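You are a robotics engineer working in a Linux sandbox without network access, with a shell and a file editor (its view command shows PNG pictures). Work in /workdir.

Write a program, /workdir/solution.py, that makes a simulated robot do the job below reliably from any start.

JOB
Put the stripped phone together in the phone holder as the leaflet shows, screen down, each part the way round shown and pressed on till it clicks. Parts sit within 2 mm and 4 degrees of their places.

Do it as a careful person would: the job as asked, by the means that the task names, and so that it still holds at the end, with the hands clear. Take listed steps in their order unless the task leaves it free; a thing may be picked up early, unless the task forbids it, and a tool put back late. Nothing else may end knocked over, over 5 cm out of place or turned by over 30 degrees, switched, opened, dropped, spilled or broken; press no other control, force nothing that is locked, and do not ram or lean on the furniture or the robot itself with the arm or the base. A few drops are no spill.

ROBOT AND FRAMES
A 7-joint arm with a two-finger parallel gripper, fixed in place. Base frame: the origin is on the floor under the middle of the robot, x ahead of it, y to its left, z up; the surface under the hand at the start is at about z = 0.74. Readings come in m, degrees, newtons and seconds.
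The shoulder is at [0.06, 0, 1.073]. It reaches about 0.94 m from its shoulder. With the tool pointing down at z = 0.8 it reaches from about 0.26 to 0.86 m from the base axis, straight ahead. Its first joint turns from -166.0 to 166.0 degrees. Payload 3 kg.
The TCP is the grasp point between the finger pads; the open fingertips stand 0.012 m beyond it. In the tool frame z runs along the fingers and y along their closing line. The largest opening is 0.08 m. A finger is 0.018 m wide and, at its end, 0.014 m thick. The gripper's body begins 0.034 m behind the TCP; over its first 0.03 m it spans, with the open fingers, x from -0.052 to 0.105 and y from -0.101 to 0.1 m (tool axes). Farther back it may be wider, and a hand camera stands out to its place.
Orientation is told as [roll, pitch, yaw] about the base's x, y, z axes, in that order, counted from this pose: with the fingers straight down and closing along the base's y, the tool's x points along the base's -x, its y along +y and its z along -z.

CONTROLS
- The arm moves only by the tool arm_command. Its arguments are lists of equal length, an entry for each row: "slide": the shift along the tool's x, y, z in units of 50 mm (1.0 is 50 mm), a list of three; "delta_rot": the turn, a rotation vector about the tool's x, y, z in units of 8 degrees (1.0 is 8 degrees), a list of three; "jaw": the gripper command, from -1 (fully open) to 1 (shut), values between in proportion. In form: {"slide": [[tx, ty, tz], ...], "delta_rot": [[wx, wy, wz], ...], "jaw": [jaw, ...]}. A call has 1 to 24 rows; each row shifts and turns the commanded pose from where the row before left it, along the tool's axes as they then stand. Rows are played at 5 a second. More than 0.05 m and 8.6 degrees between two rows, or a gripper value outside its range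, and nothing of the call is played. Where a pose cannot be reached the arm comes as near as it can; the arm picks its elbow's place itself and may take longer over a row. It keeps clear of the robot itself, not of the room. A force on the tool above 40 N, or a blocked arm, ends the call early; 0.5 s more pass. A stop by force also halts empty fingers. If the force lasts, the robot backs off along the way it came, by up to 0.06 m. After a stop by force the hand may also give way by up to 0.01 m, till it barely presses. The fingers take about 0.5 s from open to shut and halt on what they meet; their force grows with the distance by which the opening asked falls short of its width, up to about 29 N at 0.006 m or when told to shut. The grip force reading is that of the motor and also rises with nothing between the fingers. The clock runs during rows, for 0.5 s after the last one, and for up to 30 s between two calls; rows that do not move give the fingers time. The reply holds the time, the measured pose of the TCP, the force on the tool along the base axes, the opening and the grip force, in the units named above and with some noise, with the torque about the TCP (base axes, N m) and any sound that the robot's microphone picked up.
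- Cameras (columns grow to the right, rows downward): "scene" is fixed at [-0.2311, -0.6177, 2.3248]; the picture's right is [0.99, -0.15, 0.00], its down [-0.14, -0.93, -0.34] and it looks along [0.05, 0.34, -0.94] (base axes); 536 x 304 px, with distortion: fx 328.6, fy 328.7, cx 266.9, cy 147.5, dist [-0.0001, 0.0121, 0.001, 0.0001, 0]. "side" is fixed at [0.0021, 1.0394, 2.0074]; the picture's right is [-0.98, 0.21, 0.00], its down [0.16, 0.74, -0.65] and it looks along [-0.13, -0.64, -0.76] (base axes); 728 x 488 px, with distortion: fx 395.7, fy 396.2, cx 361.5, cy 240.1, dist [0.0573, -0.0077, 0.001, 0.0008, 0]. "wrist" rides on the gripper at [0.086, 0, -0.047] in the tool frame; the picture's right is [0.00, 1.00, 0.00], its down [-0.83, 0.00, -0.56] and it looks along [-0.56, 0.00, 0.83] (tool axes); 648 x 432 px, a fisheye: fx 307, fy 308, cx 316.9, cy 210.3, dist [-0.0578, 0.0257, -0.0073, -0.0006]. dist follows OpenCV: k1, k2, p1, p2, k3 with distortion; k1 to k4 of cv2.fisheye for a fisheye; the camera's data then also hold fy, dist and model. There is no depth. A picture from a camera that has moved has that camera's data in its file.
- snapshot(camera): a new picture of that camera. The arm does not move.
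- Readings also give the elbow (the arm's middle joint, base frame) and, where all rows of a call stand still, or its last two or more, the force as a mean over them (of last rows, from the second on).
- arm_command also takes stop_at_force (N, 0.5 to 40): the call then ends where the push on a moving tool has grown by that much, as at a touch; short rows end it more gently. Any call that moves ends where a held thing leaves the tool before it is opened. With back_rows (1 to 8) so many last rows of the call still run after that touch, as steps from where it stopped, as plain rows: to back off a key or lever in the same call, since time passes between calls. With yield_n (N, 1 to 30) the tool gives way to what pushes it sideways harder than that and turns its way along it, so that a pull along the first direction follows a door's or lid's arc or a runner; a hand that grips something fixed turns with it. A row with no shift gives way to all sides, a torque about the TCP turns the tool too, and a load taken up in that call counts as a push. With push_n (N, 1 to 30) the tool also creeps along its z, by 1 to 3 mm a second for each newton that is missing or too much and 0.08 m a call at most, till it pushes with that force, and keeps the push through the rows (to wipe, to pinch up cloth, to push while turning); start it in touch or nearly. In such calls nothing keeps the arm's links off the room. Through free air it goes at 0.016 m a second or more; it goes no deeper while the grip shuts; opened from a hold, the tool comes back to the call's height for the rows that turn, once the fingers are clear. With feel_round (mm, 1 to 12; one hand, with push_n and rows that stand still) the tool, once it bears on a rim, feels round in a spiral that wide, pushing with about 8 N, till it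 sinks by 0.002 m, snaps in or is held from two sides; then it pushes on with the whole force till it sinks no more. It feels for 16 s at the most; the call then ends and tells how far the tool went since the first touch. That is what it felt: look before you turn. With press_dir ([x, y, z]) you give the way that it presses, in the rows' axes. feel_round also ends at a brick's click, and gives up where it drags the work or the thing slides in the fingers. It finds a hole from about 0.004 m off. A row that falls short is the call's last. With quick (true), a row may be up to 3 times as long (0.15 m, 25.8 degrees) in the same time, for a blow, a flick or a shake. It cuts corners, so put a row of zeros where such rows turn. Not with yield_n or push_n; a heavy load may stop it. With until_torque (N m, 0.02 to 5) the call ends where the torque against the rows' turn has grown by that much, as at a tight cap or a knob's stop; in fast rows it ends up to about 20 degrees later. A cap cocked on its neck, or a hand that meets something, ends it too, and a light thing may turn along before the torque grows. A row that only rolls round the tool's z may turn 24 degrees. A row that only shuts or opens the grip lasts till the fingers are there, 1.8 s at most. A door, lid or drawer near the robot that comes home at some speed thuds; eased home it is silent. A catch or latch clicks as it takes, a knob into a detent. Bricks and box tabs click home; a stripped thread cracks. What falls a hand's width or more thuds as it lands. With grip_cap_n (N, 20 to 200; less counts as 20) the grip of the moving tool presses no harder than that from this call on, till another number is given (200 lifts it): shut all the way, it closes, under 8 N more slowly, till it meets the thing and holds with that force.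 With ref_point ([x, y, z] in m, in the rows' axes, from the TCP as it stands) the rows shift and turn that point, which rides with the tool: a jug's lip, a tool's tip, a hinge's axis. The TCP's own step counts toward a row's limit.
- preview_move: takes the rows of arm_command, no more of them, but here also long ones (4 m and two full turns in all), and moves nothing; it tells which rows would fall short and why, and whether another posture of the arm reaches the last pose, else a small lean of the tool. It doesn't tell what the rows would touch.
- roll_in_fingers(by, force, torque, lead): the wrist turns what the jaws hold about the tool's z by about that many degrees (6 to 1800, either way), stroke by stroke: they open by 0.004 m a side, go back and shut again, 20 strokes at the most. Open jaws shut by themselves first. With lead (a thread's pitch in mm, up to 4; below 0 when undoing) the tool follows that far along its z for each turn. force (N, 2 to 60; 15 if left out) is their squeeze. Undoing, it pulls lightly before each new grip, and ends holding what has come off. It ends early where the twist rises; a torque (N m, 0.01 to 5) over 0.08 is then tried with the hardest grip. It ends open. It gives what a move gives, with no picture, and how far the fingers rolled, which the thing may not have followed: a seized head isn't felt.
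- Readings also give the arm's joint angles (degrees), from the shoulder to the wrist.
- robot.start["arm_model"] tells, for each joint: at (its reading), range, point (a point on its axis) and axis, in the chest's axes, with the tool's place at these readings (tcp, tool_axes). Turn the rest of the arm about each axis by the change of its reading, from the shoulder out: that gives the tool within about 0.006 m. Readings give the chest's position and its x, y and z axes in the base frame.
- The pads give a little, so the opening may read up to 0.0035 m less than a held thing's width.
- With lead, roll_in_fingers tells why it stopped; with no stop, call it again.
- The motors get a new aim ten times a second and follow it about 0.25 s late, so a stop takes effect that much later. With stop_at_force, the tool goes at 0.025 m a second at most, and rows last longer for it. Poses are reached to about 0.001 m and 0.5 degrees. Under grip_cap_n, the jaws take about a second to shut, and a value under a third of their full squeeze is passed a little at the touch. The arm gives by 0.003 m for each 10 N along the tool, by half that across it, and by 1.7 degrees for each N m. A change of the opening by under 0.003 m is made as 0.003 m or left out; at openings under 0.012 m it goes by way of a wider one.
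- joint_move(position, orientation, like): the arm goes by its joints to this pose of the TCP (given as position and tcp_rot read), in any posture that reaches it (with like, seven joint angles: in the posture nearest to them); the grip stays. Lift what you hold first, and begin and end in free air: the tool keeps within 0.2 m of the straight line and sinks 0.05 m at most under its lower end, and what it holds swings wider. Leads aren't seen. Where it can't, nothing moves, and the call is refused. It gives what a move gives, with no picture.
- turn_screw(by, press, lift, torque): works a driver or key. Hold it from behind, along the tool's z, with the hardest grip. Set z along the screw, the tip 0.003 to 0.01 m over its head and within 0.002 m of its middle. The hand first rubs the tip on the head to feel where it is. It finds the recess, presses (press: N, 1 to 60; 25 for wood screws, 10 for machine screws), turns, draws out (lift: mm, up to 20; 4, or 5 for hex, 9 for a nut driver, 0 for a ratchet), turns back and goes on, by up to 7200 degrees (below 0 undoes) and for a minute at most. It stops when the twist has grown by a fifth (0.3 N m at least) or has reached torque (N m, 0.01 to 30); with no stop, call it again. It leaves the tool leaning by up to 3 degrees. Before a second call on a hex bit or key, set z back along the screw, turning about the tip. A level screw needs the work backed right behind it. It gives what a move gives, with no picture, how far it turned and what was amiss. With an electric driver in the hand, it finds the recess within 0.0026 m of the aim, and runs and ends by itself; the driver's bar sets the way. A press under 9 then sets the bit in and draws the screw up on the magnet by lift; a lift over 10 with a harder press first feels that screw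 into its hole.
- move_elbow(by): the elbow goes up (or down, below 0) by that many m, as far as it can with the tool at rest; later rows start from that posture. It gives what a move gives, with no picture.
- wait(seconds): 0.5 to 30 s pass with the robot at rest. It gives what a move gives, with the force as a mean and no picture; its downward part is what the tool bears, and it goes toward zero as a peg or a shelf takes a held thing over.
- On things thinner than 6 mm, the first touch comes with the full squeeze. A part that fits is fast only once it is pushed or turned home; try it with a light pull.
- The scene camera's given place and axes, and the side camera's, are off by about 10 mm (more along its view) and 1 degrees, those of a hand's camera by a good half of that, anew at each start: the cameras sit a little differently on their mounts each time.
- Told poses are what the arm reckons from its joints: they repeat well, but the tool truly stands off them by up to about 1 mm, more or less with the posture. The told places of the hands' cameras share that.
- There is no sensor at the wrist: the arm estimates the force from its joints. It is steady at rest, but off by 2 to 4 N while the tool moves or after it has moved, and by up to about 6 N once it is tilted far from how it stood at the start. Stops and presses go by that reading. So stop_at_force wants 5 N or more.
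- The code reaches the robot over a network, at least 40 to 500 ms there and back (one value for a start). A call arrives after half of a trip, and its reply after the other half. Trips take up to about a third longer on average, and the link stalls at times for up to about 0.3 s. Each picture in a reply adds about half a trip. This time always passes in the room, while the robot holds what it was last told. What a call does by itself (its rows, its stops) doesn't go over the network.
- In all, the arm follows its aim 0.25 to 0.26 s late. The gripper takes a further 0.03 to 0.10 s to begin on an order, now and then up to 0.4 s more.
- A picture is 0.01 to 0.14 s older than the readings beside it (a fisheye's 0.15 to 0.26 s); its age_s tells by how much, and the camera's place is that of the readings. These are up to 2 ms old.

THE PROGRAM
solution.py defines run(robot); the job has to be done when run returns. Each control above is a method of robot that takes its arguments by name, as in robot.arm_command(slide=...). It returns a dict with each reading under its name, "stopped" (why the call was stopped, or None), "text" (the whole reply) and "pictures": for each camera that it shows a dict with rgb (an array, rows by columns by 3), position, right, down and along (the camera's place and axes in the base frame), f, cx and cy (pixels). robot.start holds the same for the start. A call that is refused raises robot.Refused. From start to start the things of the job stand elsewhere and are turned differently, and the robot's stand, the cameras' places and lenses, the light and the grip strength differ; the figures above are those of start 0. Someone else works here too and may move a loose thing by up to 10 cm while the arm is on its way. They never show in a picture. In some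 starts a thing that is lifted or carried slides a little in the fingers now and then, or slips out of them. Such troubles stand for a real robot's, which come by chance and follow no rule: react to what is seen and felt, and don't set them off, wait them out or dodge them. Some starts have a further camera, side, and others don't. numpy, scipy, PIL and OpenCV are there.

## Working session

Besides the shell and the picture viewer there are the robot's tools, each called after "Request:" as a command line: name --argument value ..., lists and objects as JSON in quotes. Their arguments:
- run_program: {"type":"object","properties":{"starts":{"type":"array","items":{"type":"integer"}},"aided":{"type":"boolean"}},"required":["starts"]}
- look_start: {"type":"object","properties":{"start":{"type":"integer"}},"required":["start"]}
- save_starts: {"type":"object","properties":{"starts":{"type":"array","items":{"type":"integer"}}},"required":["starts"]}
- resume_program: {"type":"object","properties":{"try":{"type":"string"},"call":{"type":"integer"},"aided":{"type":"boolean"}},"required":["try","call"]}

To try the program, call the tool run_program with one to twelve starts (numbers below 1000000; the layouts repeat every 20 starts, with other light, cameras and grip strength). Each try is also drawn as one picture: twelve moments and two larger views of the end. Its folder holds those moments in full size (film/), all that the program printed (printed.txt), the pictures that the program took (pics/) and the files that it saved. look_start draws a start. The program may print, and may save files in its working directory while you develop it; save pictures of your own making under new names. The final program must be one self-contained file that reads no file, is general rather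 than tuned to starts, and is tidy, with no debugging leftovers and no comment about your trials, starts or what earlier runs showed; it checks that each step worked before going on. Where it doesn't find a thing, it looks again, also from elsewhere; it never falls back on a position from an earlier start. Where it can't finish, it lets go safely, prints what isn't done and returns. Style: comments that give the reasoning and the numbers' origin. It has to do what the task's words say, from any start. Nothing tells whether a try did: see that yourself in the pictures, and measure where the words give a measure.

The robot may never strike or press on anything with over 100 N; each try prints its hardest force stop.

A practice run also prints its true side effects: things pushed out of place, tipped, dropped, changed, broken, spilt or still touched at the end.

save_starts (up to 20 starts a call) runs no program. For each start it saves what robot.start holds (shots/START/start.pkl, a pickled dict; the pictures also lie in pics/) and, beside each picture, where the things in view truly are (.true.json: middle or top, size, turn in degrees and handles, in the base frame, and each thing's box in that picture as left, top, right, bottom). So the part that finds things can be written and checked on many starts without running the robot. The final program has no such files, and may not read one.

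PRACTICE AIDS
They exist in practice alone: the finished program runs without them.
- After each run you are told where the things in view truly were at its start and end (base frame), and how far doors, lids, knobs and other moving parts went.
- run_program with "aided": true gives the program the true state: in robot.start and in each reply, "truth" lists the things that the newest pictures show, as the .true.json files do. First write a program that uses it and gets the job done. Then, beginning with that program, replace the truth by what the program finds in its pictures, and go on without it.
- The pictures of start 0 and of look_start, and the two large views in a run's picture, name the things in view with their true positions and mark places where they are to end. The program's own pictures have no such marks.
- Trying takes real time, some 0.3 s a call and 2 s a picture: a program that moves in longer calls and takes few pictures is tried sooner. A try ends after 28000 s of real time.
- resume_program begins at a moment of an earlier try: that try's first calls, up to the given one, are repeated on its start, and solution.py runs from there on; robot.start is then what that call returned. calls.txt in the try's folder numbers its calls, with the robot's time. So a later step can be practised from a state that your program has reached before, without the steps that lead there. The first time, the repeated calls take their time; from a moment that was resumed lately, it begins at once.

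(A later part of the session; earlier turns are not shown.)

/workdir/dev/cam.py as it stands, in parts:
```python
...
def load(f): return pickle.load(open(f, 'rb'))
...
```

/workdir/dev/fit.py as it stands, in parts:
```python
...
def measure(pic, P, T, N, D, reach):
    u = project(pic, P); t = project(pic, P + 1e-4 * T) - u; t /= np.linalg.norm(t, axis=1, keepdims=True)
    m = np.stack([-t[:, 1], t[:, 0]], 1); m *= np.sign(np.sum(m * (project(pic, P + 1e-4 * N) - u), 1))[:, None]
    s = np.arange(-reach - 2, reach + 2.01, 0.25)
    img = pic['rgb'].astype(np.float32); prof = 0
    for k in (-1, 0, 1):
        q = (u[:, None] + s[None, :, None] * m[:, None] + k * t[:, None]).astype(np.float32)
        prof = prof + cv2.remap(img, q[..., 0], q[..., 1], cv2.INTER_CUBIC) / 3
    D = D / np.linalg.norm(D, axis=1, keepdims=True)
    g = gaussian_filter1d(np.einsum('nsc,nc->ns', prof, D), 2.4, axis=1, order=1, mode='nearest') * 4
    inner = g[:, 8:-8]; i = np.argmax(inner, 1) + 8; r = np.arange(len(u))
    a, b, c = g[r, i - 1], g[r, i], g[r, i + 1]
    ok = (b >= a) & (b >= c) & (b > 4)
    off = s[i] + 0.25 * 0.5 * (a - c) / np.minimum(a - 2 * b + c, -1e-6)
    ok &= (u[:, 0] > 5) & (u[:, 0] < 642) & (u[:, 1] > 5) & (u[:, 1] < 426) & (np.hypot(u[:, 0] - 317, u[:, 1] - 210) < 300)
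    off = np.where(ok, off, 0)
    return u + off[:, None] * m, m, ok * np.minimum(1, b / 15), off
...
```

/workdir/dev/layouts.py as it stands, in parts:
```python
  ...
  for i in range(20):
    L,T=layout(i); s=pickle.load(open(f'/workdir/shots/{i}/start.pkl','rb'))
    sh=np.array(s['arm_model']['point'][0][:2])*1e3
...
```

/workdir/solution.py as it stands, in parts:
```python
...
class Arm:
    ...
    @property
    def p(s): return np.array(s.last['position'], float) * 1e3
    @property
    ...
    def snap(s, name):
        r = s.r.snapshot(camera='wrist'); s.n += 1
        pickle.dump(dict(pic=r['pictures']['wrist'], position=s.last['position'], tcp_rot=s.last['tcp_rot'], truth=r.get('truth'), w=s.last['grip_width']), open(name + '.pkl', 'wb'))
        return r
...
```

```bash
mkdir -p /workdir/src; cd /workdir; cat > src/a_head.py <<'E'
"""Puts the stripped phone together in its holder."""
from collections import namedtuple

import cv2
import numpy as np
from scipy.ndimage import gaussian_filter1d
from scipy.spatial.transform import Rotation

# --------------------------------------------------------------------------------------
# Poses: 4 x 4 matrices. Lengths are in mm and angles in degrees throughout.
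# --------------------------------------------------------------------------------------

inv = np.linalg.inv
norm = np.linalg.norm


def pose(x=0.0, y=0.0, z=0.0, yaw=0.0, pitch=0.0, roll=0.0):
    m = np.eye(4)
    m[:3, :3] = Rotation.from_euler('xyz', [roll, pitch, yaw], degrees=True).as_matrix()
    m[:3, 3] = x, y, z
    return m


def nudge(six):
    """The pose of a shift and a rotation vector."""
    m = np.eye(4)
    m[:3, :3] = Rotation.from_rotvec(six[3:], degrees=True).as_matrix()
    m[:3, 3] = six[:3]
    return m


def gap(a, b):
    """The shift and the rotation vector that lead from pose a to pose b, in a's axes."""
    m = inv(a) @ b
    return np.r_[m[:3, 3], Rotation.from_matrix(m[:3, :3]).as_rotvec(degrees=True)]


def apply(m, points):
    return np.asarray(points, float) @ m[:3, :3].T + m[:3, 3]


def unit(vectors):
    return vectors / np.maximum(norm(vectors, axis=-1, keepdims=True), 1e-9)


def wrap(angle, period=360.0):
    return (angle + period / 2) % period - period / 2


def yaw_of(m):
    return np.degrees(np.arctan2(m[1, 0], m[0, 0]))


def tilt_of(m):
    return np.degrees(np.arccos(np.clip(m[2, 2], -1, 1)))


def levelled(m):
    return pose(*m[:3, 3], yaw_of(m))


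def raised(m, by):
    return pose(z=by) @ m

E
cat > src/b_models.py <<'E'

# --------------------------------------------------------------------------------------
# The things. Each is a list of upright prisms and flat marks with rounded corners, measured
# in calibrated close-ups. A thing's origin is the middle of its foot; its x runs from the
# phone's camera end to its bottom end, as the leaflet shows the part lying in the frame.
# Colours only say which way the picture changes across an edge, so they can be rough.
# --------------------------------------------------------------------------------------

Shape = namedtuple('Shape', 'x y w h radii low top colour side')

BLACK, DARK, SLATE = (35, 35, 35), (65, 65, 67), (95, 95, 98)
GREY, SILVER, CREAM, WHITE = (150, 150, 148), (185, 182, 178), (220, 214, 198), (238, 232, 230)
GREEN, BLUE, NAVY, MAT = (55, 110, 75), (60, 120, 185), (45, 90, 140), (95, 145, 200)
ORANGE, GOLD = (195, 115, 60), (220, 190, 110)
OPEN = (np.nan,) * 3        # nothing known: a hole, or what lies beyond the models
HAND = (-1, -1, -1)         # the gripper, whose edges are never measured


def solid(x, y, w, h, radius, low, top, colour, side=None):
    """radius is that of all corners, or a pair: those at the -x end and at the +x end."""
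    return Shape(x, y, w, h, np.broadcast_to(radius, 2), low, top, colour, side or colour)


def mark(x, y, w, h, radius, z, colour):
    return solid(x, y, w, h, radius, z, z, colour)


def disc(x, y, diameter, z, colour):
    return mark(x, y, diameter, diameter, diameter / 2, z, colour)


SIGNS = (-1, 1)
PAD_TOP = 16.7              # the holder's two pads, on which the frame lies
FLOOR = 3.7                 # the frame's floor above its foot

HOLDER = ([solid(0, 0, 168.5, 94.3, 5, 0, 8.7, SILVER)]
          + [solid(44.1 * s, 0, 18, 40, 2, 8.7, PAD_TOP, BLACK) for s in SIGNS]
          + [solid(66.6 * s, 0, 9, 34, 0, 8.7, 19.5, BLUE) for s in SIGNS]
          + [solid(44.1 * s, 32.8 * t, 16.1, 8, 0, 8.7, 19.5, BLUE) for s in SIGNS for t in SIGNS])

FRAME = [solid(0, 0, 123.2, 56.8, 8.3, 0, FLOOR, DARK),
         mark(16, 0, 28, 24, 0, FLOOR, WHITE), mark(-30, 0, 28.5, 50.5, 0, FLOOR, GREEN),
         mark(52.85, 0, 11.5, 42, 0, FLOOR, NAVY), mark(-53.65, 17, 11.6, 7.3, 0, FLOOR, ORANGE),
         disc(-53, -17, 9.7, FLOOR, GREY)]

HEADPHONE = [solid(0, 0, 12.5, 8.9, 0.5, 0, 4.5, ORANGE), mark(-4.8, 0, 2.4, 6, 0, 4.5, DARK)]

EARPIECE = [solid(0, 0, 8.1, 13.05, 1, 0, 4.2, DARK)]

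MOTOR = [solid(0, 0, 11, 11, 5.5, 0, 4.4, SILVER), disc(0, 0, 5, 4.4, DARK)]

MAIN_BOARD = [solid(0, 0, 29.8, 53, 1, 0, 1.25, GREEN), mark(-6.05, 0, 8.5, 8.5, 0, 1.25, GOLD),
              solid(-5.8, 16.5, 15.9, 17.2, 0, 1.25, 3.55, CREAM),
              solid(8.4, 16.5, 10.3, 17.1, 0, 1.25, 3.55, GREY), mark(8.4, 16.5, 6.75, 10.8, 0, 3.55, DARK),
              solid(0, -19, 27.3, 12.2, 0, 1.25, 3.55, CREAM)]

CAMERA = [solid(0, 0, 11.1, 11.1, 0.5, 0, 4.5, DARK, SILVER), solid(0, 0, 8, 8, 4, 4.5, 6, DARK)]

CHARGER = [solid(0, 0, 13, 43.5, 2, 0, 1.2, NAVY), solid(3.35, 0, 6.6, 8.4, 0, 1.2, 4.25, CREAM),
           solid(-3.3, 13.45, 5.3, 11.6, 0, 1.2, 3.5, CREAM), solid(-3.7, -13.6, 5, 10.6, 0, 1.2, 3.2, BLACK)]

COVER = [solid(0, 0, 45.8, 56.2, (7.4, 0), 2.6, 4.1, SLATE), mark(1.7, 0, 12, 12, 1, 4.1, OPEN),
         mark(-10.8, -19, 13.9, 5.9, 0, 4.1, GOLD), mark(-2, 14.6, 29, 1.1, 0, 4.1, GOLD),
         mark(-6, 22.4, 21, 1.1, 0, 4.1, GOLD), mark(-16.2, 18.5, 1.1, 7.8, 0, 4.1, GOLD)]

SPEAKER = [solid(0, 0, 14.85, 53.5, (0, 6.3), 4.4, 5.9, DARK),
           mark(-0.33, 5.5, 8.8, 17, 1, 5.9, CREAM), mark(-0.33, 5.5, 6.7, 14.8, 0, 5.9, DARK)]

BATTERY = [solid(0, 0, 57, 53.4, 0.5, 0, 5.3, DARK), mark(-25.5, 0, 6, 53.4, 0, 5.3, GOLD),
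           mark(18.56, 17.43, 8.8, 8.9, 2, 5.3, WHITE)]

SHELL = [solid(0, 0, 126.3, 59.9, 9.8, 0, 8.05, WHITE),
         disc(-36.1, 0, 14.8, 8.05, DARK), disc(-36.1, 0, 10.8, 8.05, OPEN)]

TIP = 12.0                  # the fingertips stand this far beyond the TCP
DOWN = np.diag([-1.0, 1.0, -1.0, 1.0])      # the tool's axes at zero roll, pitch and yaw


def hand_shapes(opening):
    """What of the gripper can hide things, in tool axes: fingers, links and body, a little large."""
    half = opening / 2
    return ([solid(0, s * (half + 7.6), 19.5, 15.6, 0, -16, TIP, HAND) for s in SIGNS]
            + [solid(0, s * (half + 24), 30, 44, 0, -36, -10, HAND) for s in SIGNS]
            + [solid(0, 0, 76, 210, 0, -44, -33, HAND)])

E
cat > src/c_vision.py <<'E'

# --------------------------------------------------------------------------------------
# Seeing: a template search in a plan view gives rough poses; fitting the model's edges to
# those of the picture makes them exact and tells how well the model explains the picture.
# --------------------------------------------------------------------------------------

def covers(shape, x, y, shrink):
    radius = np.where(x < shape.x, *shape.radii)
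    a, b = np.abs(x - shape.x) - shape.w / 2 + radius, np.abs(y - shape.y) - shape.h / 2 + radius
    return np.hypot(np.maximum(a, 0), np.maximum(b, 0)) + np.minimum(np.maximum(a, b), 0) < radius - shrink


def cast(things, origin, rays, shrink=0.0):
    """How far each ray goes till it meets one of the (shapes, pose) things, and the colour there."""
    depth, colour = np.full(len(rays), np.inf), np.full((len(rays), 3), np.nan)
    for shapes, where in things:
        o, d = apply(inv(where), origin), rays @ where[:3, :3]
        for s in shapes:
            slices = np.linspace(s.top, s.low, min(int(np.ceil((s.top - s.low) / 0.4)), 20) + 1)
            t = (slices[:, None] - o[..., 2]) / np.where(np.abs(d[:, 2]) < 1e-9, 1e-9, d[:, 2])
            t[(t < 0) | ~covers(s, o[..., 0] + t * d[:, 0], o[..., 1] + t * d[:, 1], shrink)] = np.inf
            first = t.min(0)
            nearer = np.isfinite(first) & (first <= depth + 1e-6)       # a later mark paints over
            depth[nearer] = first[nearer]
            colour[nearer] = np.where(t.argmin(0)[nearer, None] == 0, s.colour, s.side)
    return depth, colour


def outline(shape, step):
    """Points round a shape, about a step apart, and their outward normals."""
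    points, normals = [], []
    for sx in SIGNS:
        radius = shape.radii[int(sx > 0)]
        keep_off = max(radius, min(0.7, shape.w / 2, shape.h / 2))      # sharp corners blur
        for sy in SIGNS:
            corner = np.array([shape.w / 2, shape.h / 2])
            for axis in (0, 1):
                length = corner[axis] - keep_off
                count = int(np.ceil(length / step - 0.2))
                for k in range(count):
                    p, n = corner.copy(), np.zeros(2)
                    p[axis], n[1 - axis] = (k + 0.5) / count * length, 1
                    points.append(p * (sx, sy))
                    normals.append(n * (sx, sy))
            count = int(np.ceil(radius * np.pi / 2 / step)) if radius > 1.5 or radius == shape.w / 2 else 0
            for k in range(count):
                angle = (k + 0.5) / count * np.pi / 2
                n = np.array([np.cos(angle), np.sin(angle)])
                points.append((corner - radius + radius * n) * (sx, sy))
                normals.append(n * (sx, sy))
    return np.reshape(points, (-1, 2)) + (shape.x, shape.y), np.reshape(normals, (-1, 2))


def rims(shapes, step):
    """Points on the upper and lower rims of all shapes, their normals and their shapes' numbers."""
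    points, normals, owners = [], [], []
    for k, s in enumerate(shapes):
        p, n = outline(s, min(step * max(1.0, (s.w + s.h) / 40) ** 0.5, (s.w + s.h) / 8))
        for z in {s.top, s.low}:
            points.append(np.c_[p, np.full(len(p), z)])
            normals.append(np.c_[n, np.zeros(len(p))])
            owners.append(np.full(len(p), k))
    return np.vstack(points), np.vstack(normals), np.concatenate(owners)


Edges = namedtuple('Edges', 'points pixels across weight brighter owners')


class View:
    """A picture of the wrist camera, with the camera's pose and the hand as it stood."""

    def __init__(self, picture, tool, opening, mount):
        self.rgb = picture['rgb'].astype(np.float32)
        self.focus = np.array([picture['f'], picture['fy']])
        self.middle = np.array([picture['cx'], picture['cy']])
        self.dist = picture['dist']
        self.told = np.eye(4)
        axes = np.column_stack([picture['right'], picture['down'], picture['along']])
        self.told[:3, :3] = Rotation.from_matrix(axes).as_matrix()
        self.told[:3, 3] = 1000 * np.asarray(picture['position'])
        self.camera = self.told @ mount
        self.tool = tool
        self.hand = hand_shapes(opening), tool

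    def project(self, points, camera=None):
        p = apply(inv(self.camera if camera is None else camera), points)
        off_axis = np.maximum(np.hypot(p[..., 0], p[..., 1]), 1e-9)
        angle = np.arctan2(off_axis, p[..., 2])
        bent = angle * np.polyval([*self.dist[3::-1], 1.0], np.minimum(angle, 1.4) ** 2)
        return p[..., :2] * (bent / off_axis)[..., None] * self.focus + self.middle

    def within(self, pixels):
        """Inside the picture and the fisheye's circle, which closes in one focal length out."""
        size = np.array(self.rgb.shape[1::-1])
        return np.all((pixels > 4) & (pixels < size - 5), -1) & (norm(pixels - self.middle, axis=-1) < self.focus[0])

    def shows(self, points):
        eye = self.camera[:3, 3]
        hidden = cast([self.hand], eye, unit(points - eye))[0] < norm(points - eye, axis=1)
        return self.within(self.project(points)) & ~hidden

    def pixel_size(self, point):
        return norm(point - self.camera[:3, 3]) / self.focus[0]

    def sample(self, pixels, image=None):
        pixels = pixels.astype(np.float32)
        return cv2.remap(self.rgb if image is None else image, pixels[..., 0], pixels[..., 1],
                         cv2.INTER_CUBIC, borderMode=cv2.BORDER_REPLICATE)

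    def plan(self, plane, half, step):
        """The square of a plane within half of its origin, as seen from straight above."""
        ticks = np.arange(-half, half + 1) * step
        x, y = np.meshgrid(ticks, ticks)
        blur = max(0.3, 0.4 * step / self.pixel_size(plane[:3, 3]))     # against aliasing
        pixels = self.project(apply(plane, np.dstack([x, y, 0 * x])))
        return self.sample(pixels, cv2.GaussianBlur(self.rgb, (0, 0), blur))

    def edges(self, shapes, where, others, reach):
        """Seeks each visible edge point of the model in the picture, up to reach pixels away."""
        eye, size = self.camera[:3, 3], self.pixel_size(where[:3, 3])
        local, normals, owners = rims(shapes, 2.5 * size)
        points, normals = apply(where, local), normals @ where[:3, :3].T
        rays, tangents = unit(points - eye), np.cross(where[:3, 2], normals)
        sideways = unit(np.cross(tangents, rays))
        sideways *= np.sign(np.sum(sideways * normals, 1))[:, None]
        things = [*others, (shapes, where), self.hand]
        inner, outer, wide_in, wide_out = (cast(things if abs(k) < 2 else [self.hand], eye,
                                                unit(points + k * size * sideways - eye))[1]
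                                           for k in (-0.8, 0.8, -3, 3))
        pixels = self.project(points)
        blind = np.isnan(inner[:, 0]) | np.isnan(outer[:, 0])           # the way of the change isn't known
        change = np.nan_to_num(outer - inner)
        keep = (self.within(pixels) & np.isnan(wide_in[:, 0]) & np.isnan(wide_out[:, 0])
                & (cast(things, eye, rays, 0.1)[0] > norm(points - eye, axis=1) - 0.3)
                & np.where(blind, np.isnan(inner[:, 0]) != np.isnan(outer[:, 0]), norm(change, axis=1) > 45))
        if not keep.any():
            return None
        local, points, pixels, owners = local[keep], points[keep], pixels[keep], owners[keep]
        blind, change = blind[keep], unit(change[keep])
        along = unit(self.project(points + 0.1 * tangents[keep]) - pixels)
        across = along[:, ::-1] * (-1, 1)
        across *= np.sign(np.sum(across * (self.project(points + 0.1 * sideways[keep]) - pixels), 1))[:, None]

        # Colour profiles across the edge, in quarter pixels, averaged over three along it.
        offsets = np.arange(-reach - 2, reach + 2.01, 0.25)
        line = pixels[:, None] + offsets[:, None] * across[:, None]
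        profile = sum(self.sample(line + k * along[:, None]) for k in (-1, 0, 1)) / 3
        slope = 4 * gaussian_filter1d(profile, 2.8, axis=1, order=1, mode='nearest')
        strength = np.where(blind[:, None], norm(slope, axis=2), np.einsum('nsc,nc->ns', slope, change))

        # Of the peaks the strongest wins, a near one before a far one.
        before, here, after = strength[:, 7:-9], strength[:, 8:-8], strength[:, 9:-7]
        merit = np.where((here >= before) & (here > after), here, 0) / (1 + (offsets[8:-8] / reach) ** 2)
        pick = np.arange(len(merit)), merit.argmax(1)
        a, b, c = before[pick], here[pick], after[pick]
        found = offsets[8:-8][pick[1]] + 0.125 * np.clip((a - c) / np.minimum(a - 2 * b + c, -1e-6), -1, 1)
        seen = slope[:, 8:-8][pick]
        agreement = np.clip((b / np.maximum(norm(seen, axis=1), 1e-6) - 0.4) / 0.3, 0, 1)
        weight = np.clip((b - 3) / 7, 0, 1) * agreement * (merit[pick] > 0)     # grain alone gives about 3
        return Edges(local, pixels + found[:, None] * across, across, weight, np.sign(seen.sum(1)), owners)


Fit = namedtuple('Fit', 'pose support count doubt mount')


def fit(shapes, where, views, slack, others=(), prior=None, mount_slack=None, reaches=(4, 2.5, 1.5)):
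    """Fits a thing's pose to the edges in the views, starting at where.

    slack says how far (x, y, z, then the turns about them) it may be from the prior pose.
    With mount_slack the camera's seat on the hand is fitted, too. The last unknown is how far
    bright areas bleed into dark ones. support is the share of the model's edges that was found.
    """
    prior = where if prior is None else prior
    spread = np.r_[slack, np.full(6, 1e-6) if mount_slack is None else mount_slack, 0.3]
    free = np.flatnonzero(spread > 1e-5)
    cameras = [v.camera for v in views]
    x = np.r_[gap(prior, where), np.zeros(7)]

    def misses(x):
        place, mount = prior @ nudge(x[:6]), nudge(x[6:12])
        return np.concatenate([np.sum((v.project(apply(place, e.points), c @ mount) - e.pixels) * e.across, 1)
                               - x[12] * e.brighter for v, c, e in seen])

    for reach in reaches:
        seen = [(v, c, v.edges(shapes, prior @ nudge(x[:6]), others, reach)) for v, c in zip(views, cameras)]
        seen = [entry for entry in seen if entry[2] is not None]
        if not seen:
            return Fit(where, 0.0, 0, np.asarray(slack, float), np.eye(4))
        weight = np.concatenate([e.weight for _, _, e in seen])
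        miss = misses(x)
        slopes = np.column_stack([(misses(x + 1e-3 * np.eye(13)[k]) - miss) / 1e-3 for k in free])
        step = np.zeros(len(free))
        for k in range(10):                 # outliers count less and less; a point is good to 0.5 px
            trust = weight / (1 + ((miss + slopes @ step) / max(0.35, 0.6 * reach * 0.7 ** k)) ** 2) / 0.5 ** 2
            normal = slopes.T @ (slopes * trust[:, None]) + np.diag(spread[free] ** -2.0)
            step = -np.linalg.solve(normal, slopes.T @ (trust * miss) + x[free] / spread[free] ** 2)
        x[free] += step
        for v, c in zip(views, cameras):
            v.camera = c @ nudge(x[6:12])
    good = weight * np.clip(2 - np.abs(misses(x)) / 0.5, 0, 1)
    owners = np.concatenate([e.owners for _, _, e in seen])
    share = np.bincount(owners)[owners] ** -0.5     # so that small marks count beside a long outline
    doubt = np.zeros(13)
    doubt[free] = np.sqrt(np.diag(inv(normal)))
    return Fit(prior @ nudge(x[:6]), np.sum(good * share) / np.sum(share), int(good.sum()), doubt[:6], nudge(x[6:12]))


def search(view, shapes, ground, about, radius, swing=180.0, keep=3):
    """The likeliest poses of a thing on a ground of that colour, as (likeness, pose), best first.

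    It is sought in the plane of the pose about, within radius of it and turned by up to swing.
    """
    body = shapes[0]
    size, top = max(body.w, body.h), np.median([s.top for s in shapes])
    pixel = view.pixel_size(about[:3, 3])
    step = max(0.7 * pixel, size / 70)
    margin = 1.5 + size / 25
    nx, ny = (int((side / 2 + margin) / step + 0.5) for side in (body.w, body.h))
    x, y = np.meshgrid(*((np.arange(3 * (2 * n + 1)) - 3 * n - 1) * step / 3 for n in (nx, ny)))
    colours = cast([(shapes, np.eye(4))], np.c_[x.ravel(), y.ravel(), np.full(x.size, 100.0)],
                   np.tile([0.0, 0.0, -1.0], (x.size, 1)))[1]
    template = np.where(np.isnan(colours), ground, colours).reshape(*x.shape, 3).astype(np.float32)
    template = cv2.GaussianBlur(template, (0, 0), 3 * max(0.6, 0.9 * pixel / step))[1::3, 1::3]
    template = template - template.mean((0, 1))
    template /= norm(template)

    plane, span = about @ pose(z=top), int(radius / step)
    half = span + int(np.hypot(nx, ny)) + 2
    plan = view.plan(plane, half, step)
    count = int(np.ceil(swing / np.degrees(3.5 * step / size)))         # the ends move by under 2 steps
    window, hits = (2 * nx + 1, 2 * ny + 1), []
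    off = np.hypot(*np.meshgrid(*[np.arange(-span, span + 1)] * 2)) > span + 0.5
    for yaw in np.linspace(-swing, swing, 2 * count + 1)[int(swing == 180):]:
        turn = pose(yaw=yaw)[:2, :2]
        image = cv2.warpAffine(plan, np.c_[turn, half - turn @ (span + nx, span + ny)],
                               (2 * (span + nx) + 1, 2 * (span + ny) + 1), flags=cv2.WARP_INVERSE_MAP | cv2.INTER_LINEAR)
        variance = (cv2.blur(image * image, window) - cv2.blur(image, window) ** 2).sum(2)[ny:-ny, nx:-nx]
        # Normalised correlation, with a floor under the variance so that plain ground scores low.
        likeness = cv2.matchTemplate(image, template, cv2.TM_CCORR) / np.sqrt(np.prod(window) * (variance + 300))
        likeness[off] = -1
        for _ in range(keep + 2):
            _, best, _, at = cv2.minMaxLoc(likeness)
            hits.append((best, about @ pose(yaw=yaw) @ pose(*(np.array(at) - span) * step)))
            cv2.circle(likeness, at, min(nx, ny), -1, -1)
    chosen = []
    for best, where in sorted(hits, key=lambda hit: -hit[0]):
        if best < 0.2 or len(chosen) == keep:
            break
        if not any(norm(gap(other, where)[:2]) < min(body.w, body.h) / 2 and abs(gap(other, where)[5]) < 45
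                   for _, other in chosen) and view.shows(apply(where, [[0, 0, top]]))[0]:
            chosen.append((best, where))
    return chosen

E
cat > dev/build.py <<'E'
import glob,sys
t=''.join(open(f).read() for f in sorted(glob.glob('/workdir/src/*.py')))
open('/workdir/dev/prog.py','w').write(t)
if len(sys.argv)>1:
    open('/workdir/solution.py','w').write(t+''.join(open(f).read() for f in sys.argv[1:] if f!='-'))
E
python dev/build.py
cat > dev/t1.py <<'E'
import sys,time; sys.path.insert(0,'/workdir/dev')
from prog import *
import pickle
np.set_printoptions(precision=2,suppress=True,linewidth=160)
def tool_of(r): return pose(*1000*np.array(r['position']),*r['tcp_rot'][::-1])@DOWN
ims=[]
for i in range(20):
    s=pickle.load(open(f'/workdir/shots/{i}/start.pkl','rb'))
    v=View(s['pictures']['wrist'],tool_of(s),80,np.eye(4)); t=time.time()
    c=search(v,HOLDER,MAT,pose(400,0,740),600,swing=90)
    t1=time.time()-t
    f=[fit(HOLDER,w,[v],[10,10,8,2,2,8]) for _,w in c]
    print(i,'%.1f %.1f'%(t1,time.time()-t-t1),' | '.join('%.2f %s %.0f s%.2f n%d'%(l,g.pose[:3,3].round(),yaw_of(g.pose),g.support,g.count) for (l,w),g in zip(c,f)))
    H=levelled(f[0].pose)
    if H[:2,1]@H[:2,3]<0: H=H@pose(yaw=180)
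    im=np.clip(v.plan(H,200,2.0),0,255).astype(np.uint8)[::-1][50:310].copy(); cv2.putText(im,str(i),(5,20),0,0.7,(255,255,0),2); ims.append(im)
cv2.imwrite('/workdir/v/a.png',np.vstack([np.hstack(ims[k*4:k*4+4]) for k in range(5)])[...,::-1])
E
python dev/t1.py
```

```text
0 3.6 0.2 0.80 [576. -90. 735.] -90 s0.94 n234 | 0.80 [576. -90. 735.] 90 s0.94 n234 | 0.42 [567. 102. 738.] 6 s0.11 n28
1 3.5 0.1 0.66 [458. 415. 741.] -45 s0.76 n121 | 0.51 [280. 573. 744.] -54 s0.18 n42 | 0.43 [331. 569. 749.] 40 s0.14 n34
2 3.6 0.1 0.77 [436. 387. 737.] -45 s0.95 n246 | 0.44 [327. 515. 743.] 46 s0.09 n21 | 0.40 [272. 519. 733.] -35 s0.19 n23
3 3.6 0.1 0.72 [500. 380. 731.] -45 s0.45 n113 | 0.47 [337. 513. 732.] -37 s0.22 n51 | 0.45 [383. 575. 736.] -35 s0.28 n61
4 3.5 0.1 0.72 [498. 384. 743.] -44 s0.82 n180 | 0.52 [365. 548. 734.] -32 s0.32 n92 | 0.51 [316. 482. 734.] -35 s0.19 n52
5 3.4 0.1 0.71 [473. 485. 729.] -46 s0.89 n192 | 0.33 [575. 335. 746.] -70 s0.28 n50 | 0.32 [824. 160. 740.] -78 s0.33 n34
6 3.5 0.2 0.70 [439. 388. 728.] -45 s0.94 n207 | 0.47 [318. 549. 751.] -51 s0.19 n60 | 0.42 [306. 492. 753.] 38 s0.10 n37
7 3.8 0.1 0.78 [465. 346. 738.] -45 s0.94 n233 | 0.43 [366. 492. 743.] 39 s0.14 n24 | 0.37 [361. 561. 741.] -50 s0.43 n65
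8 3.5 0.1 0.75 [467. 275. 740.] -46 s0.92 n200 | 0.36 [562. 579. 741.] 29 s0.40 n53 | 0.34 [582.  98. 740.] -56 s0.25 n66
9 3.0 0.1 0.63 [570. 456. 750.] -45 s0.77 n111 | 0.58 [379. 574. 745.] -61 s0.26 n52 | 0.42 [421. 558. 756.] 31 s0.18 n41
10 3.1 0.1 0.72 [584. 388. 737.] -45 s0.84 n186 | 0.51 [415. 525. 740.] -67 s0.32 n55 | 0.45 [468. 502. 739.] 33 s0.20 n39
11 3.1 0.1 0.70 [352. 379. 736.] -45 s0.52 n107 | 0.49 [195. 508. 741.] -31 s0.08 n25 | 0.47 [244. 580. 735.] -28 s0.17 n43
12 3.1 0.2 0.70 [494. 387. 747.] -45 s0.43 n112 | 0.50 [336. 550. 742.] -37 s0.18 n70 | 0.42 [336. 496. 750.] 53 s0.08 n40
13 3.0 0.1 0.76 [464. 553. 735.] -45 s0.54 n148 | 0.34 [538. 418. 748.] -69 s0.26 n65 | 0.32 [800. 362. 742.] 71 s0.18 n31
14 2.9 0.1 0.80 [547. 346. 742.] -45 s0.99 n252 | 0.45 [335. 467. 730.] -57 s0.23 n54 | 0.44 [388. 458. 742.] 38 s0.15 n43
15 2.9 0.1 0.59 [332. 410. 745.] -43 s0.63 n102 | 0.30 [457. 291. 738.] -74 s0.11 n31 | 0.29 [675. 101. 738.] 58 s0.07 n16
16 2.9 0.1 0.75 [435. 448. 728.] -45 s0.91 n202 | 0.44 [318. 582. 740.] 37 s0.15 n57 | 0.38 [274. 591. 736.] -61 s0.13 n37
17 3.5 0.1 0.73 [453. 559. 745.] -44 s0.50 n127 | 0.32 [806. 369. 737.] 71 s0.12 n23 | 0.32 [644. 447. 751.] 20 s0.20 n58
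18 3.5 0.1 0.66 [498. 527. 740.] -45 s0.72 n115 | 0.36 [284. 589. 740.] -39 s0.17 n39 | 0.34 [851. 197. 743.] -71 s0.38 n45
19 3.8 0.1 0.60 [535. 408. 735.] -45 s0.49 n92 | 0.45 [449. 502. 745.] 31 s0.21 n23 | 0.37 [906.  72. 742.] -77 s0.28 n49
```

View /workdir/v/a.png

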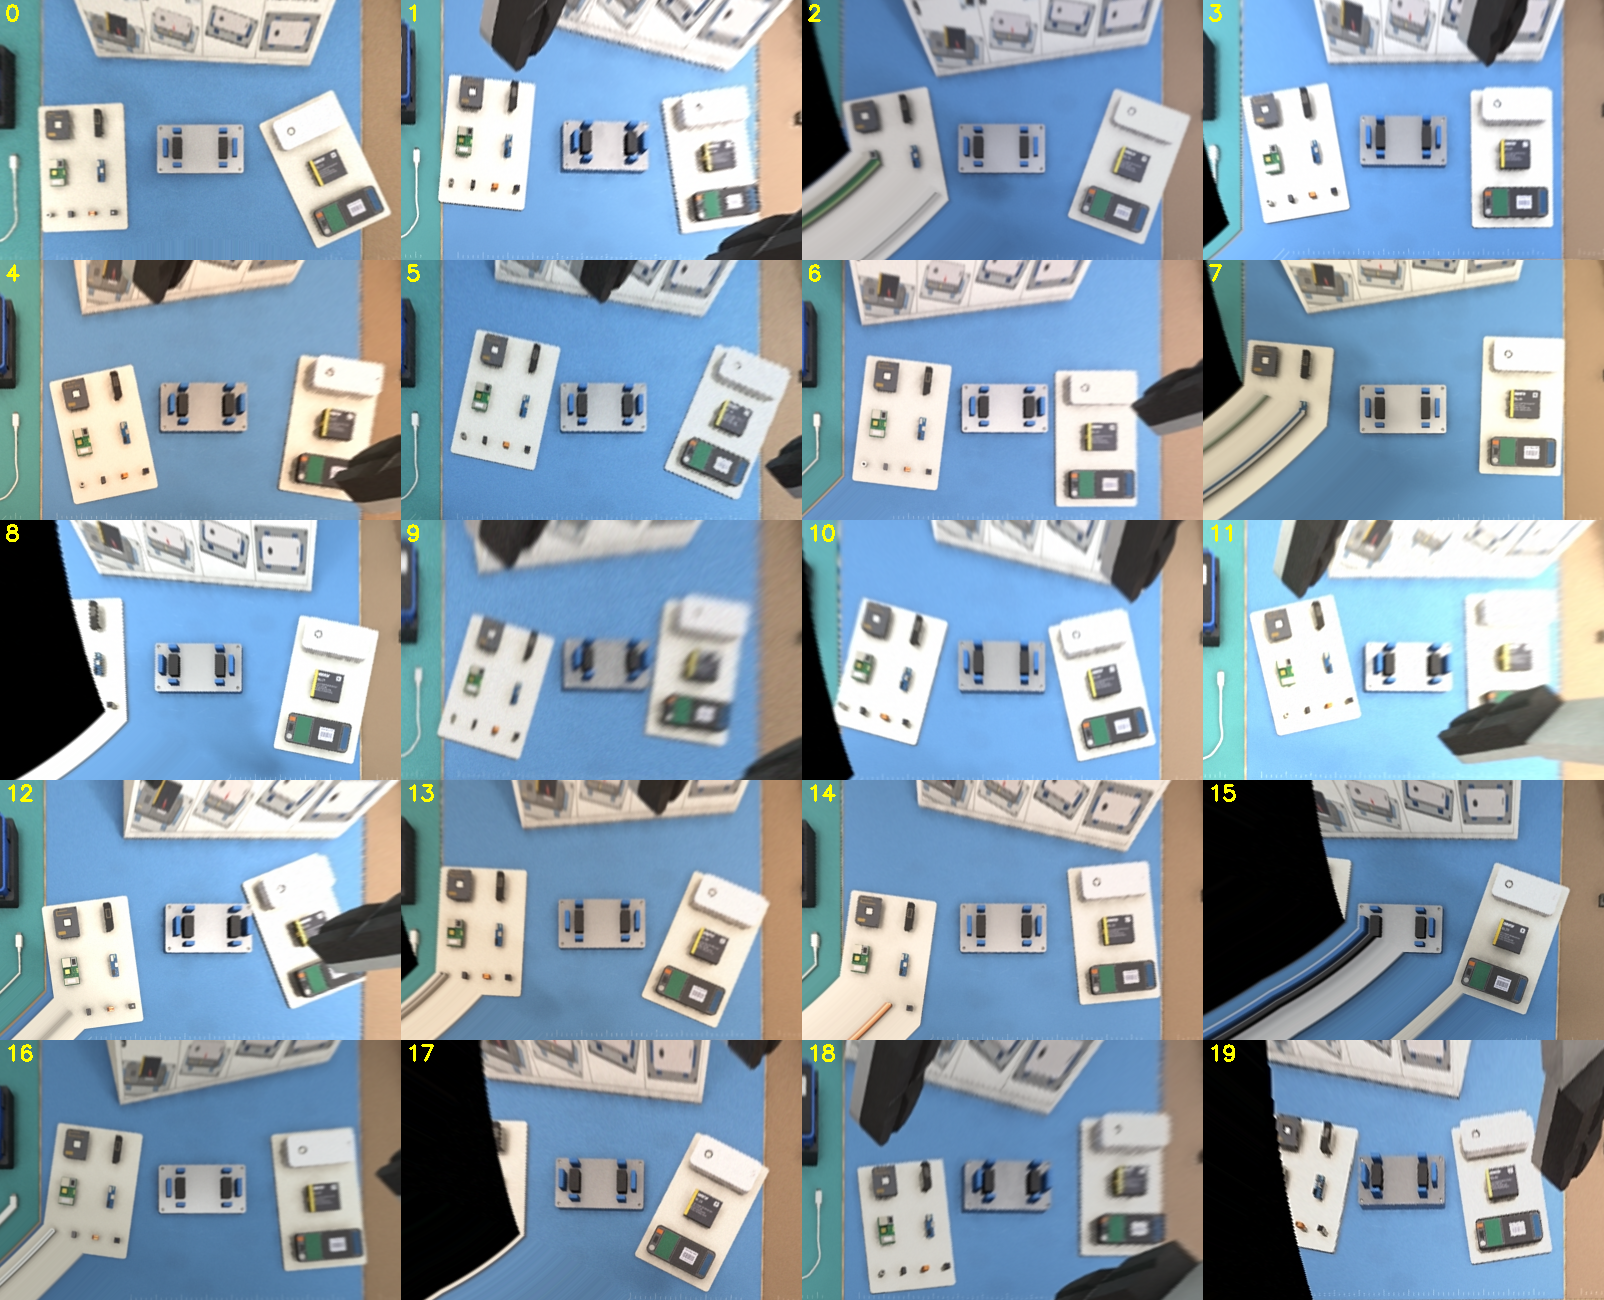

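```bash
cd /workdir; df -h . | tail -1; ls runs/012_start0/pics | head -6; cat runs/012_start0/pics/$(ls runs/012_start0/pics | grep json | head -1); head -c 1500 runs/012_start0/calls.txt; du -sh runs/*
```

```text
/dev/vda        252G  1.9G   80G   3% /
053_wrist.json
053_wrist.png
088_wrist.json
088_wrist.png
115_wrist.json
115_wrist.png
{"position": [0.5775, -0.1715, 0.8396], "right": [-1.0, 0.0054, -0.0019], "down": [0.0034, 0.827, 0.5621], "along": [0.0046, 0.562, -0.8271], "f": 307.0, "cx": 316.9, "cy": 210.3, "fy": 308.0, "dist": [-0.0578, 0.0257, -0.0073, -0.0006], "model": "fisheye", "age_s": 0.231}1 2.0 s arm_command
2 5.7 s arm_command
3 6.8 s arm_command
4 7.6 s arm_command
5 8.5 s arm_command
6 9.3 s arm_command
7 10.2 s arm_command
8 10.9 s arm_command
9 11.9 s arm_command
10 12.6 s arm_command
11 13.6 s arm_command
12 14.3 s arm_command
13 15.3 s arm_command
14 16.0 s arm_command
15 16.9 s arm_command
16 17.0 s snapshot
17 18.6 s arm_command
18 21.1 s arm_command
19 21.1 s snapshot
20 22.5 s arm_command
21 23.2 s arm_command
22 23.3 s snapshot
23 25.7 s arm_command
24 26.6 s arm_command
25 27.6 s arm_command
26 28.3 s arm_command
27 29.2 s arm_command
28 30.0 s arm_command
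29 30.9 s arm_command
30 31.7 s arm_command
31 32.6 s arm_command
32 32.6 s snapshot
33 34.2 s arm_command
34 35.6 s arm_command
35 36.9 s arm_command
36 38.2 s arm_command
37 39.6 s arm_command
38 40.9 s arm_command
39 42.3 s arm_command
40 42.3 s snapshot
41 44.3 s arm_command
42 46.5 s arm_command
43 46.5 s snapshot
44 47.8 s arm_command
45 50.7 s arm_command
46 51.9 s arm_command
47 52.6 s arm_command
48 53.5 s arm_command
49 54.3 s arm_command
50 55.2 s arm_command
51 57.0 s arm_command
52 59.6 s arm_command
53 61.0 s arm_command
54 61.7 s arm_command
55 63.4 s arm_command
56 64.2 s arm_command
57 65.1 s arm_command
58 65.9 s arm_command
59 66.8 s arm_command
60 67.5 s arm_command
61 68.5 s arm_command
62 69.2 s arm_command
63 70.2 s arm_command
64 71.7 s arm_command
65 73.1 s arm_command
66 74.4 s arm_command
67 75.7 s arm_command
68 77.1 s arm_command
69 78.4 s arm_command
70 80.4 s arm_c31M	runs/002_start0
41M	runs/003_start0
85M	runs/004_start0
5.3M	runs/005_start0
5.4M	runs/006_start0
41M	runs/007_start0
100M	runs/008_start0
5.4M	runs/009_start0
30M	runs/010_start0
30M	runs/011_start0
30M	runs/012_start0
```

```bash
cd /workdir; cat > src/d_arm.py <<'E'

# --------------------------------------------------------------------------------------
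# The arm
# --------------------------------------------------------------------------------------

class Trouble(Exception):
    """A step didn't work out; whoever catches this looks again and tries anew."""


def stance(point, yaw, pitch=0.0, roll=0.0):
    """A pose of the tool. At yaw 0 the camera is on the -x side; pitch swings the wrist to +x."""
    return pose(*point, yaw, pitch, roll) @ DOWN


def angles_of(tool):
    """Yaw, pitch and roll of a pose of the tool."""
    return Rotation.from_matrix((tool @ DOWN)[:3, :3]).as_euler('xyz', degrees=True)[::-1]


class Arm:
    def __init__(self, robot):
        self.robot, self.reply = robot, robot.start
        self.aim = self.here                # the commanded pose, from which the next row counts
        self.jaw = 1 - self.opening / 40
        self.clicks = 0
        self.mount = np.eye(4)              # how the wrist camera truly sits against its told pose

        model = robot.start['arm_model']
        points, along = 1000 * np.array(model['point']), np.array(model['tool_axes'])[:, 2]
        hand = 1000 * np.array(model['tcp']) - points[5]
        self.shoulder = 1000 * np.array(robot.start['chest position']) + points[1]
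        self.stretch = norm(points[3] - points[1]) + norm(points[5] - points[3])
        self.hand_length, self.hand_offset = hand @ along, norm(np.cross(hand, along))
        self.roll_range = model['range'][6]

    @property
    def here(self):
        return stance(1000 * np.array(self.reply['position']), *self.reply['tcp_rot'][::-1])

    @property
    def opening(self):
        return 1000 * self.reply['grip_width']

    @property
    def load(self):
        return self.reply['force'][2]

    def bearing(self, tool):
        return np.degrees(np.arctan2(*(tool[:2, 3] - self.shoulder[:2])[::-1]))

    def last_joint(self, tool):
        """With the tool pointing down, the last joint stands near the arm's bearing less the yaw."""
        middle = np.mean(self.roll_range)
        return middle + wrap(self.bearing(tool) - angles_of(tool)[0] - middle)

    def spare_reach(self, tool):
        """By how much the arm could stretch further at this pose."""
        flange = tool[:3, 3] - self.hand_length * tool[:3, 2] - self.shoulder
        along = flange @ tool[:3, 2]
        return self.stretch - np.hypot(along, norm(flange - along * tool[:3, 2]) - self.hand_offset)

    def reaches(self, tool):
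        # The margins keep off the stretched elbow and allow for the roughness of last_joint.
        low, high = self.roll_range
        return self.spare_reach(tool) > 8 and low + 12 < self.last_joint(tool) < high - 12

    def play(self, poses, **options):
        """Sends the tool through the poses, a row each. A stop raises Trouble."""
        for first in range(0, len(poses), 24):
            rows = []
            for target in poses[first:first + 24]:
                rows.append(gap(self.aim, target))
                self.aim = target
            rows = np.array(rows)
            self.reply = self.robot.arm_command(slide=(rows[:, :3] / 50).tolist(), delta_rot=(rows[:, 3:] / 8).tolist(),
                                                jaw=[self.jaw] * len(rows), **options)
            self.clicks += sum(line.startswith('heard') and 'snap' in line for line in self.reply['text'].splitlines())
            if self.reply['stopped']:
                self.aim = self.here
                raise Trouble('the arm stopped: %s' % self.reply['stopped'])

    def go(self, target, step=35.0, still=2, **options):
        """Goes straight to a pose in free air, turning the way that the last joint allows."""
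        start, end = angles_of(self.aim), angles_of(target)
        start[0] += 360 * np.round((self.bearing(self.aim) - self.reply['joint angles'][6] - start[0]) / 360)
        end[0] = self.bearing(target) - self.last_joint(target)
        origin, way = self.aim[:3, 3], target[:3, 3] - self.aim[:3, 3]
        count = int(max(norm(way) / step, norm(end - start) / 7.5)) + 1
        self.play([stance(origin + k * way, *(start + k * (end - start))) for k in np.arange(1, count + 1) / count]
                  + [target] * still, **options)
        # In free air the tool is within 0.5 mm and 0.25 degrees of its aim; more is an error of the tally.
        here = self.here
        shift = np.clip(target[:3, 3] - here[:3, 3], -0.6, 0.6)
        self.aim = pose(*shift) @ here @ nudge(np.r_[0, 0, 0, np.clip(gap(here, target)[3:], -0.35, 0.35)])

    def travel(self, target, height):
        """Goes to a pose by way of at least that height."""
        height = max(height, target[2, 3])
        if self.aim[2, 3] < height - 1:
            self.go(raised(self.aim, height - self.aim[2, 3]), still=0)
        if height > target[2, 3] + 1:
            self.go(raised(target, height - target[2, 3]), still=0)
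        self.go(target)

    def set_jaws(self, opening, rows=4, **options):
        self.jaw = 1 - np.clip(opening, 0, 80) / 40
        self.play([self.aim] * rows, **options)

    def view_of(self, reply):
        return View(reply['pictures']['wrist'], self.here, self.opening, self.mount)

    def look(self):
        return self.view_of(self.robot.snapshot(camera='wrist'))


LENS = np.array([86.0, 0.0, -47.0])         # the wrist camera in tool axes


def viewpoint(point, yaw, distance, angle, pitch=0.0):
    """The pose of the tool from which the camera sees a point at that distance, and at that angle
    to the fingers' direction. The picture spans -5 to 73 degrees; the fingers stand at 55."""
    tool = stance((0, 0, 0), yaw, pitch)
    sight = LENS + distance * np.array([-np.sin(np.radians(angle)), 0, np.cos(np.radians(angle))])
    return pose(*(point - apply(tool, sight))) @ tool

E
cat > src/e_job.py <<'E'

def locate(view, shapes, ground, about, radius, swing, slack, others=()):
    """The best fit of a thing near a pose."""
    fits = [fit(shapes, where, [view], slack, others) for _, where in search(view, shapes, ground, about, radius, swing)]
    return max(fits, key=lambda f: f.support, default=None)


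TABLE = 740.0
HIGH = 1050.0


class Job:
    def __init__(self, robot):
        self.arm = Arm(robot)
        self.holder = None

    def find_holder(self):
        arm = self.arm
        view = arm.view_of(arm.robot.start)
        for _, where in search(view, HOLDER, MAT, pose(400, 0, TABLE), 600, 90):
            arm.travel(viewpoint(where[:3, 3], arm.bearing(where), 350, 25), HIGH)
            found = locate(arm.look(), HOLDER, MAT, where, 60, 15, (15, 15, 15, 3, 3, 8))
            if found and found.support > 0.6:
                holder = levelled(found.pose)
                self.holder = holder if holder[:2, 1] @ holder[:2, 3] > 0 else holder @ pose(yaw=180)
                return

    def calibrate(self):
        arm, rough = self.arm, self.holder
        views, fits = [], []
        for turn, distance, angle, pitch in ((0, 170, 30, 0), (90, 150, 35, -15), (90, 130, 30, 25), (180, 140, 35, 0),
                                             (180, 170, 35, 25), (180, 190, 20, -20)):
            tool = viewpoint(apply(rough, (0, 0, PAD_TOP)), yaw_of(rough) + turn, distance, angle, pitch)
            if not arm.reaches(tool):
                continue
            arm.travel(tool, rough[2, 3] + 120)
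            view = arm.look()
            found = locate(view, HOLDER, MAT, rough, 25, 8, (10, 10, 15, 3, 3, 5))
            if found and found.support > 0.6:
                views.append(view)
                fits.append(found)
        from scipy.optimize import least_squares
        def disagreement(x):
            holder, mount = rough @ pose(*x[:4]), nudge(x[4:])
            return np.concatenate([gap(holder, v.told @ mount @ inv(v.told) @ f.pose) for v, f in zip(views, fits)] + [x[4:] / 10])
        x = least_squares(disagreement, np.zeros(10)).x
        for v in views:
            v.camera = v.told @ nudge(x[4:])
        found = fit(HOLDER, rough @ pose(*x[:4]), views, (5, 5, 5, 0, 0, 2), mount_slack=(5, 5, 5, 1, 1, 1))
        arm.mount, self.holder = nudge(x[4:]) @ found.mount, found.pose
        return x, found, fits
E
cat > dev/h_log.py <<'E'


# ======================= development harness =======================
import pickle as _pk, time as _time, traceback as _tb, sys as _sys
np.set_printoptions(precision=2, suppress=True, linewidth=200)
_LOG = open('log.txt', 'w'); _META = []; _T0 = _time.time()
def log(*a): print(*a, file=_LOG); _LOG.flush()
def ps(m): return '[%.1f %.1f %.1f | %.1f %.1f %.1f]' % (*m[:3, 3], *Rotation.from_matrix(m[:3, :3]).as_euler('xyz', degrees=True)[::-1])
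class _Robot:
    def __init__(s, r): s.r = r; s.start = r.start; s.Refused = r.Refused; s.n = 0; s.truth = r.start.get('truth'); s.known = {}; s.note(s.truth)
    def note(s, truth):
        for t in truth or []:
            if 'size' not in t: continue
            new = (tuple(np.round(1e3 * np.array(t['centre']))), t['yaw'], t['tilt']); old = s.known.get(t['name'])
            if old and (norm(np.subtract(new[0], old[0])) > 0.5 or new[1:] != old[1:]): log('      truth', t['name'], [int(v) for v in new[0]], new[1:])
            s.known[t['name']] = new
    def __getattr__(s, name):
        def call(**kw):
            s.n += 1; r = getattr(s.r, name)(**kw)
            if name == 'snapshot': s.truth = r.get('truth'); s.note(s.truth)
            extra = [l for l in r['text'].split('\n') if l.split(':')[0] not in ('t','position','tcp_rot','force','moment','grip_width','grip_force','joint angles','elbow','chest position','chest axes','stops so far') and not l.startswith('joints allow')]
            if name != 'snapshot' and extra: log('      #%d %s: %s' % (s.n, name, ' | '.join(extra)))
            return r
        return call
_look = Arm.look
def _look2(s):
    v = _look(s); v.n = s.robot.n
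    _META.append(dict(n=s.robot.n, tool=s.here, opening=s.opening, mount=s.mount, truth=s.robot.truth, label=getattr(s, 'label', _sys._getframe(1).f_code.co_name)))
    _pk.dump(_META, open('meta.pkl', 'wb')); return v
Arm.look = _look2
E
cat > dev/h_data.py <<'E'

OFFS = {'coin motor':(-63,-92),'grilled earpiece':(-21,-92),'headphone module':(21,-92),'square camera':(63,-92),'phone main board':(-45,-9.5),'narrow charging board':(40,-9.5),'inner cover':(-40,82.5),'long loudspeaker':(40,82.5),'phone frame':0,'flat battery':0,'phone back shell':0}
def run(robot):
    robot = _Robot(robot); j = Job(robot); a = j.arm
    log('arm', a.shoulder, a.stretch, a.hand_length, a.hand_offset)
    j.find_holder(); log('rough', ps(j.holder))
    x, found, fits = j.calibrate(); H = j.holder
    log('x', x); log('holder', ps(H), 'mount', gap(np.eye(4), a.mount), 'support %.2f' % found.support, found.doubt, [round(f.support, 2) for f in fits])
    _pk.dump(dict(holder=H, mount=a.mount), open('cal.pkl', 'wb'))
    # touch
    a.travel(stance(apply(H, (44.1, 0, PAD_TOP + TIP + 6)), yaw_of(H) + 90), 830); a.set_jaws(0)
    s = ''
    for k in range(12):
        a.play([raised(a.aim, -0.5), raised(a.aim, -1), raised(a.aim, -1), raised(a.aim, -1)])
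        s += '%.1f:%.0f ' % (a.here[2, 3] - TIP - PAD_TOP - H[2, 3], a.load)
        if a.load > 8: break
    log('touch', s); a.go(raised(a.here, 40)); a.set_jaws(80)
    a.label = 'leaflet'; a.travel(viewpoint(apply(H, (0, 120, 0)), yaw_of(H) + 90, 330, 35), 900); a.look()
    for sx in (1, -1):
        a.label = 'survey%d' % sx; a.travel(viewpoint(apply(H, (235 * sx, -15, 10)), yaw_of(H) + 180, 260, 22), 900); a.look()
    for name in OFFS:
        if name not in robot.known: log('unknown', name); continue
        c, yaw, _ = robot.known[name]; c = np.array([c[0], c[1], 751.0])
        turn = 90 if name in ('coin motor', 'grilled earpiece', 'headphone module') else 180
        a.set_jaws(80 if name.split()[-1] in ('board', 'cover', 'loudspeaker', 'frame', 'battery', 'shell') else 22)
        for tag, tool in (('A', viewpoint(c, yaw + turn, 170 if turn == 180 and 'camera' not in name else 120, 22)), ('B', stance(c + (0, 0, 37), yaw + turn))):
            if not a.reaches(tool): log('cannot reach', name, tag, a.spare_reach(tool)); continue
            a.label = name + ':' + tag; a.travel(tool, 820); a.look()
            log(a.label, 'spare %.0f' % a.spare_reach(tool), 'j7 %.0f/%.0f' % (a.last_joint(tool), a.reply['joint angles'][6]), 'j4 %.0f' % a.reply['joint angles'][3], gap(tool, a.here))
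    a.go(raised(a.here, 60))
    log('calls', robot.n, 'time %.0f' % (_time.time() - _T0))
E
python dev/build.py dev/h_log.py dev/h_data.py; python -c "import solution"
```

```text
(no output)
```

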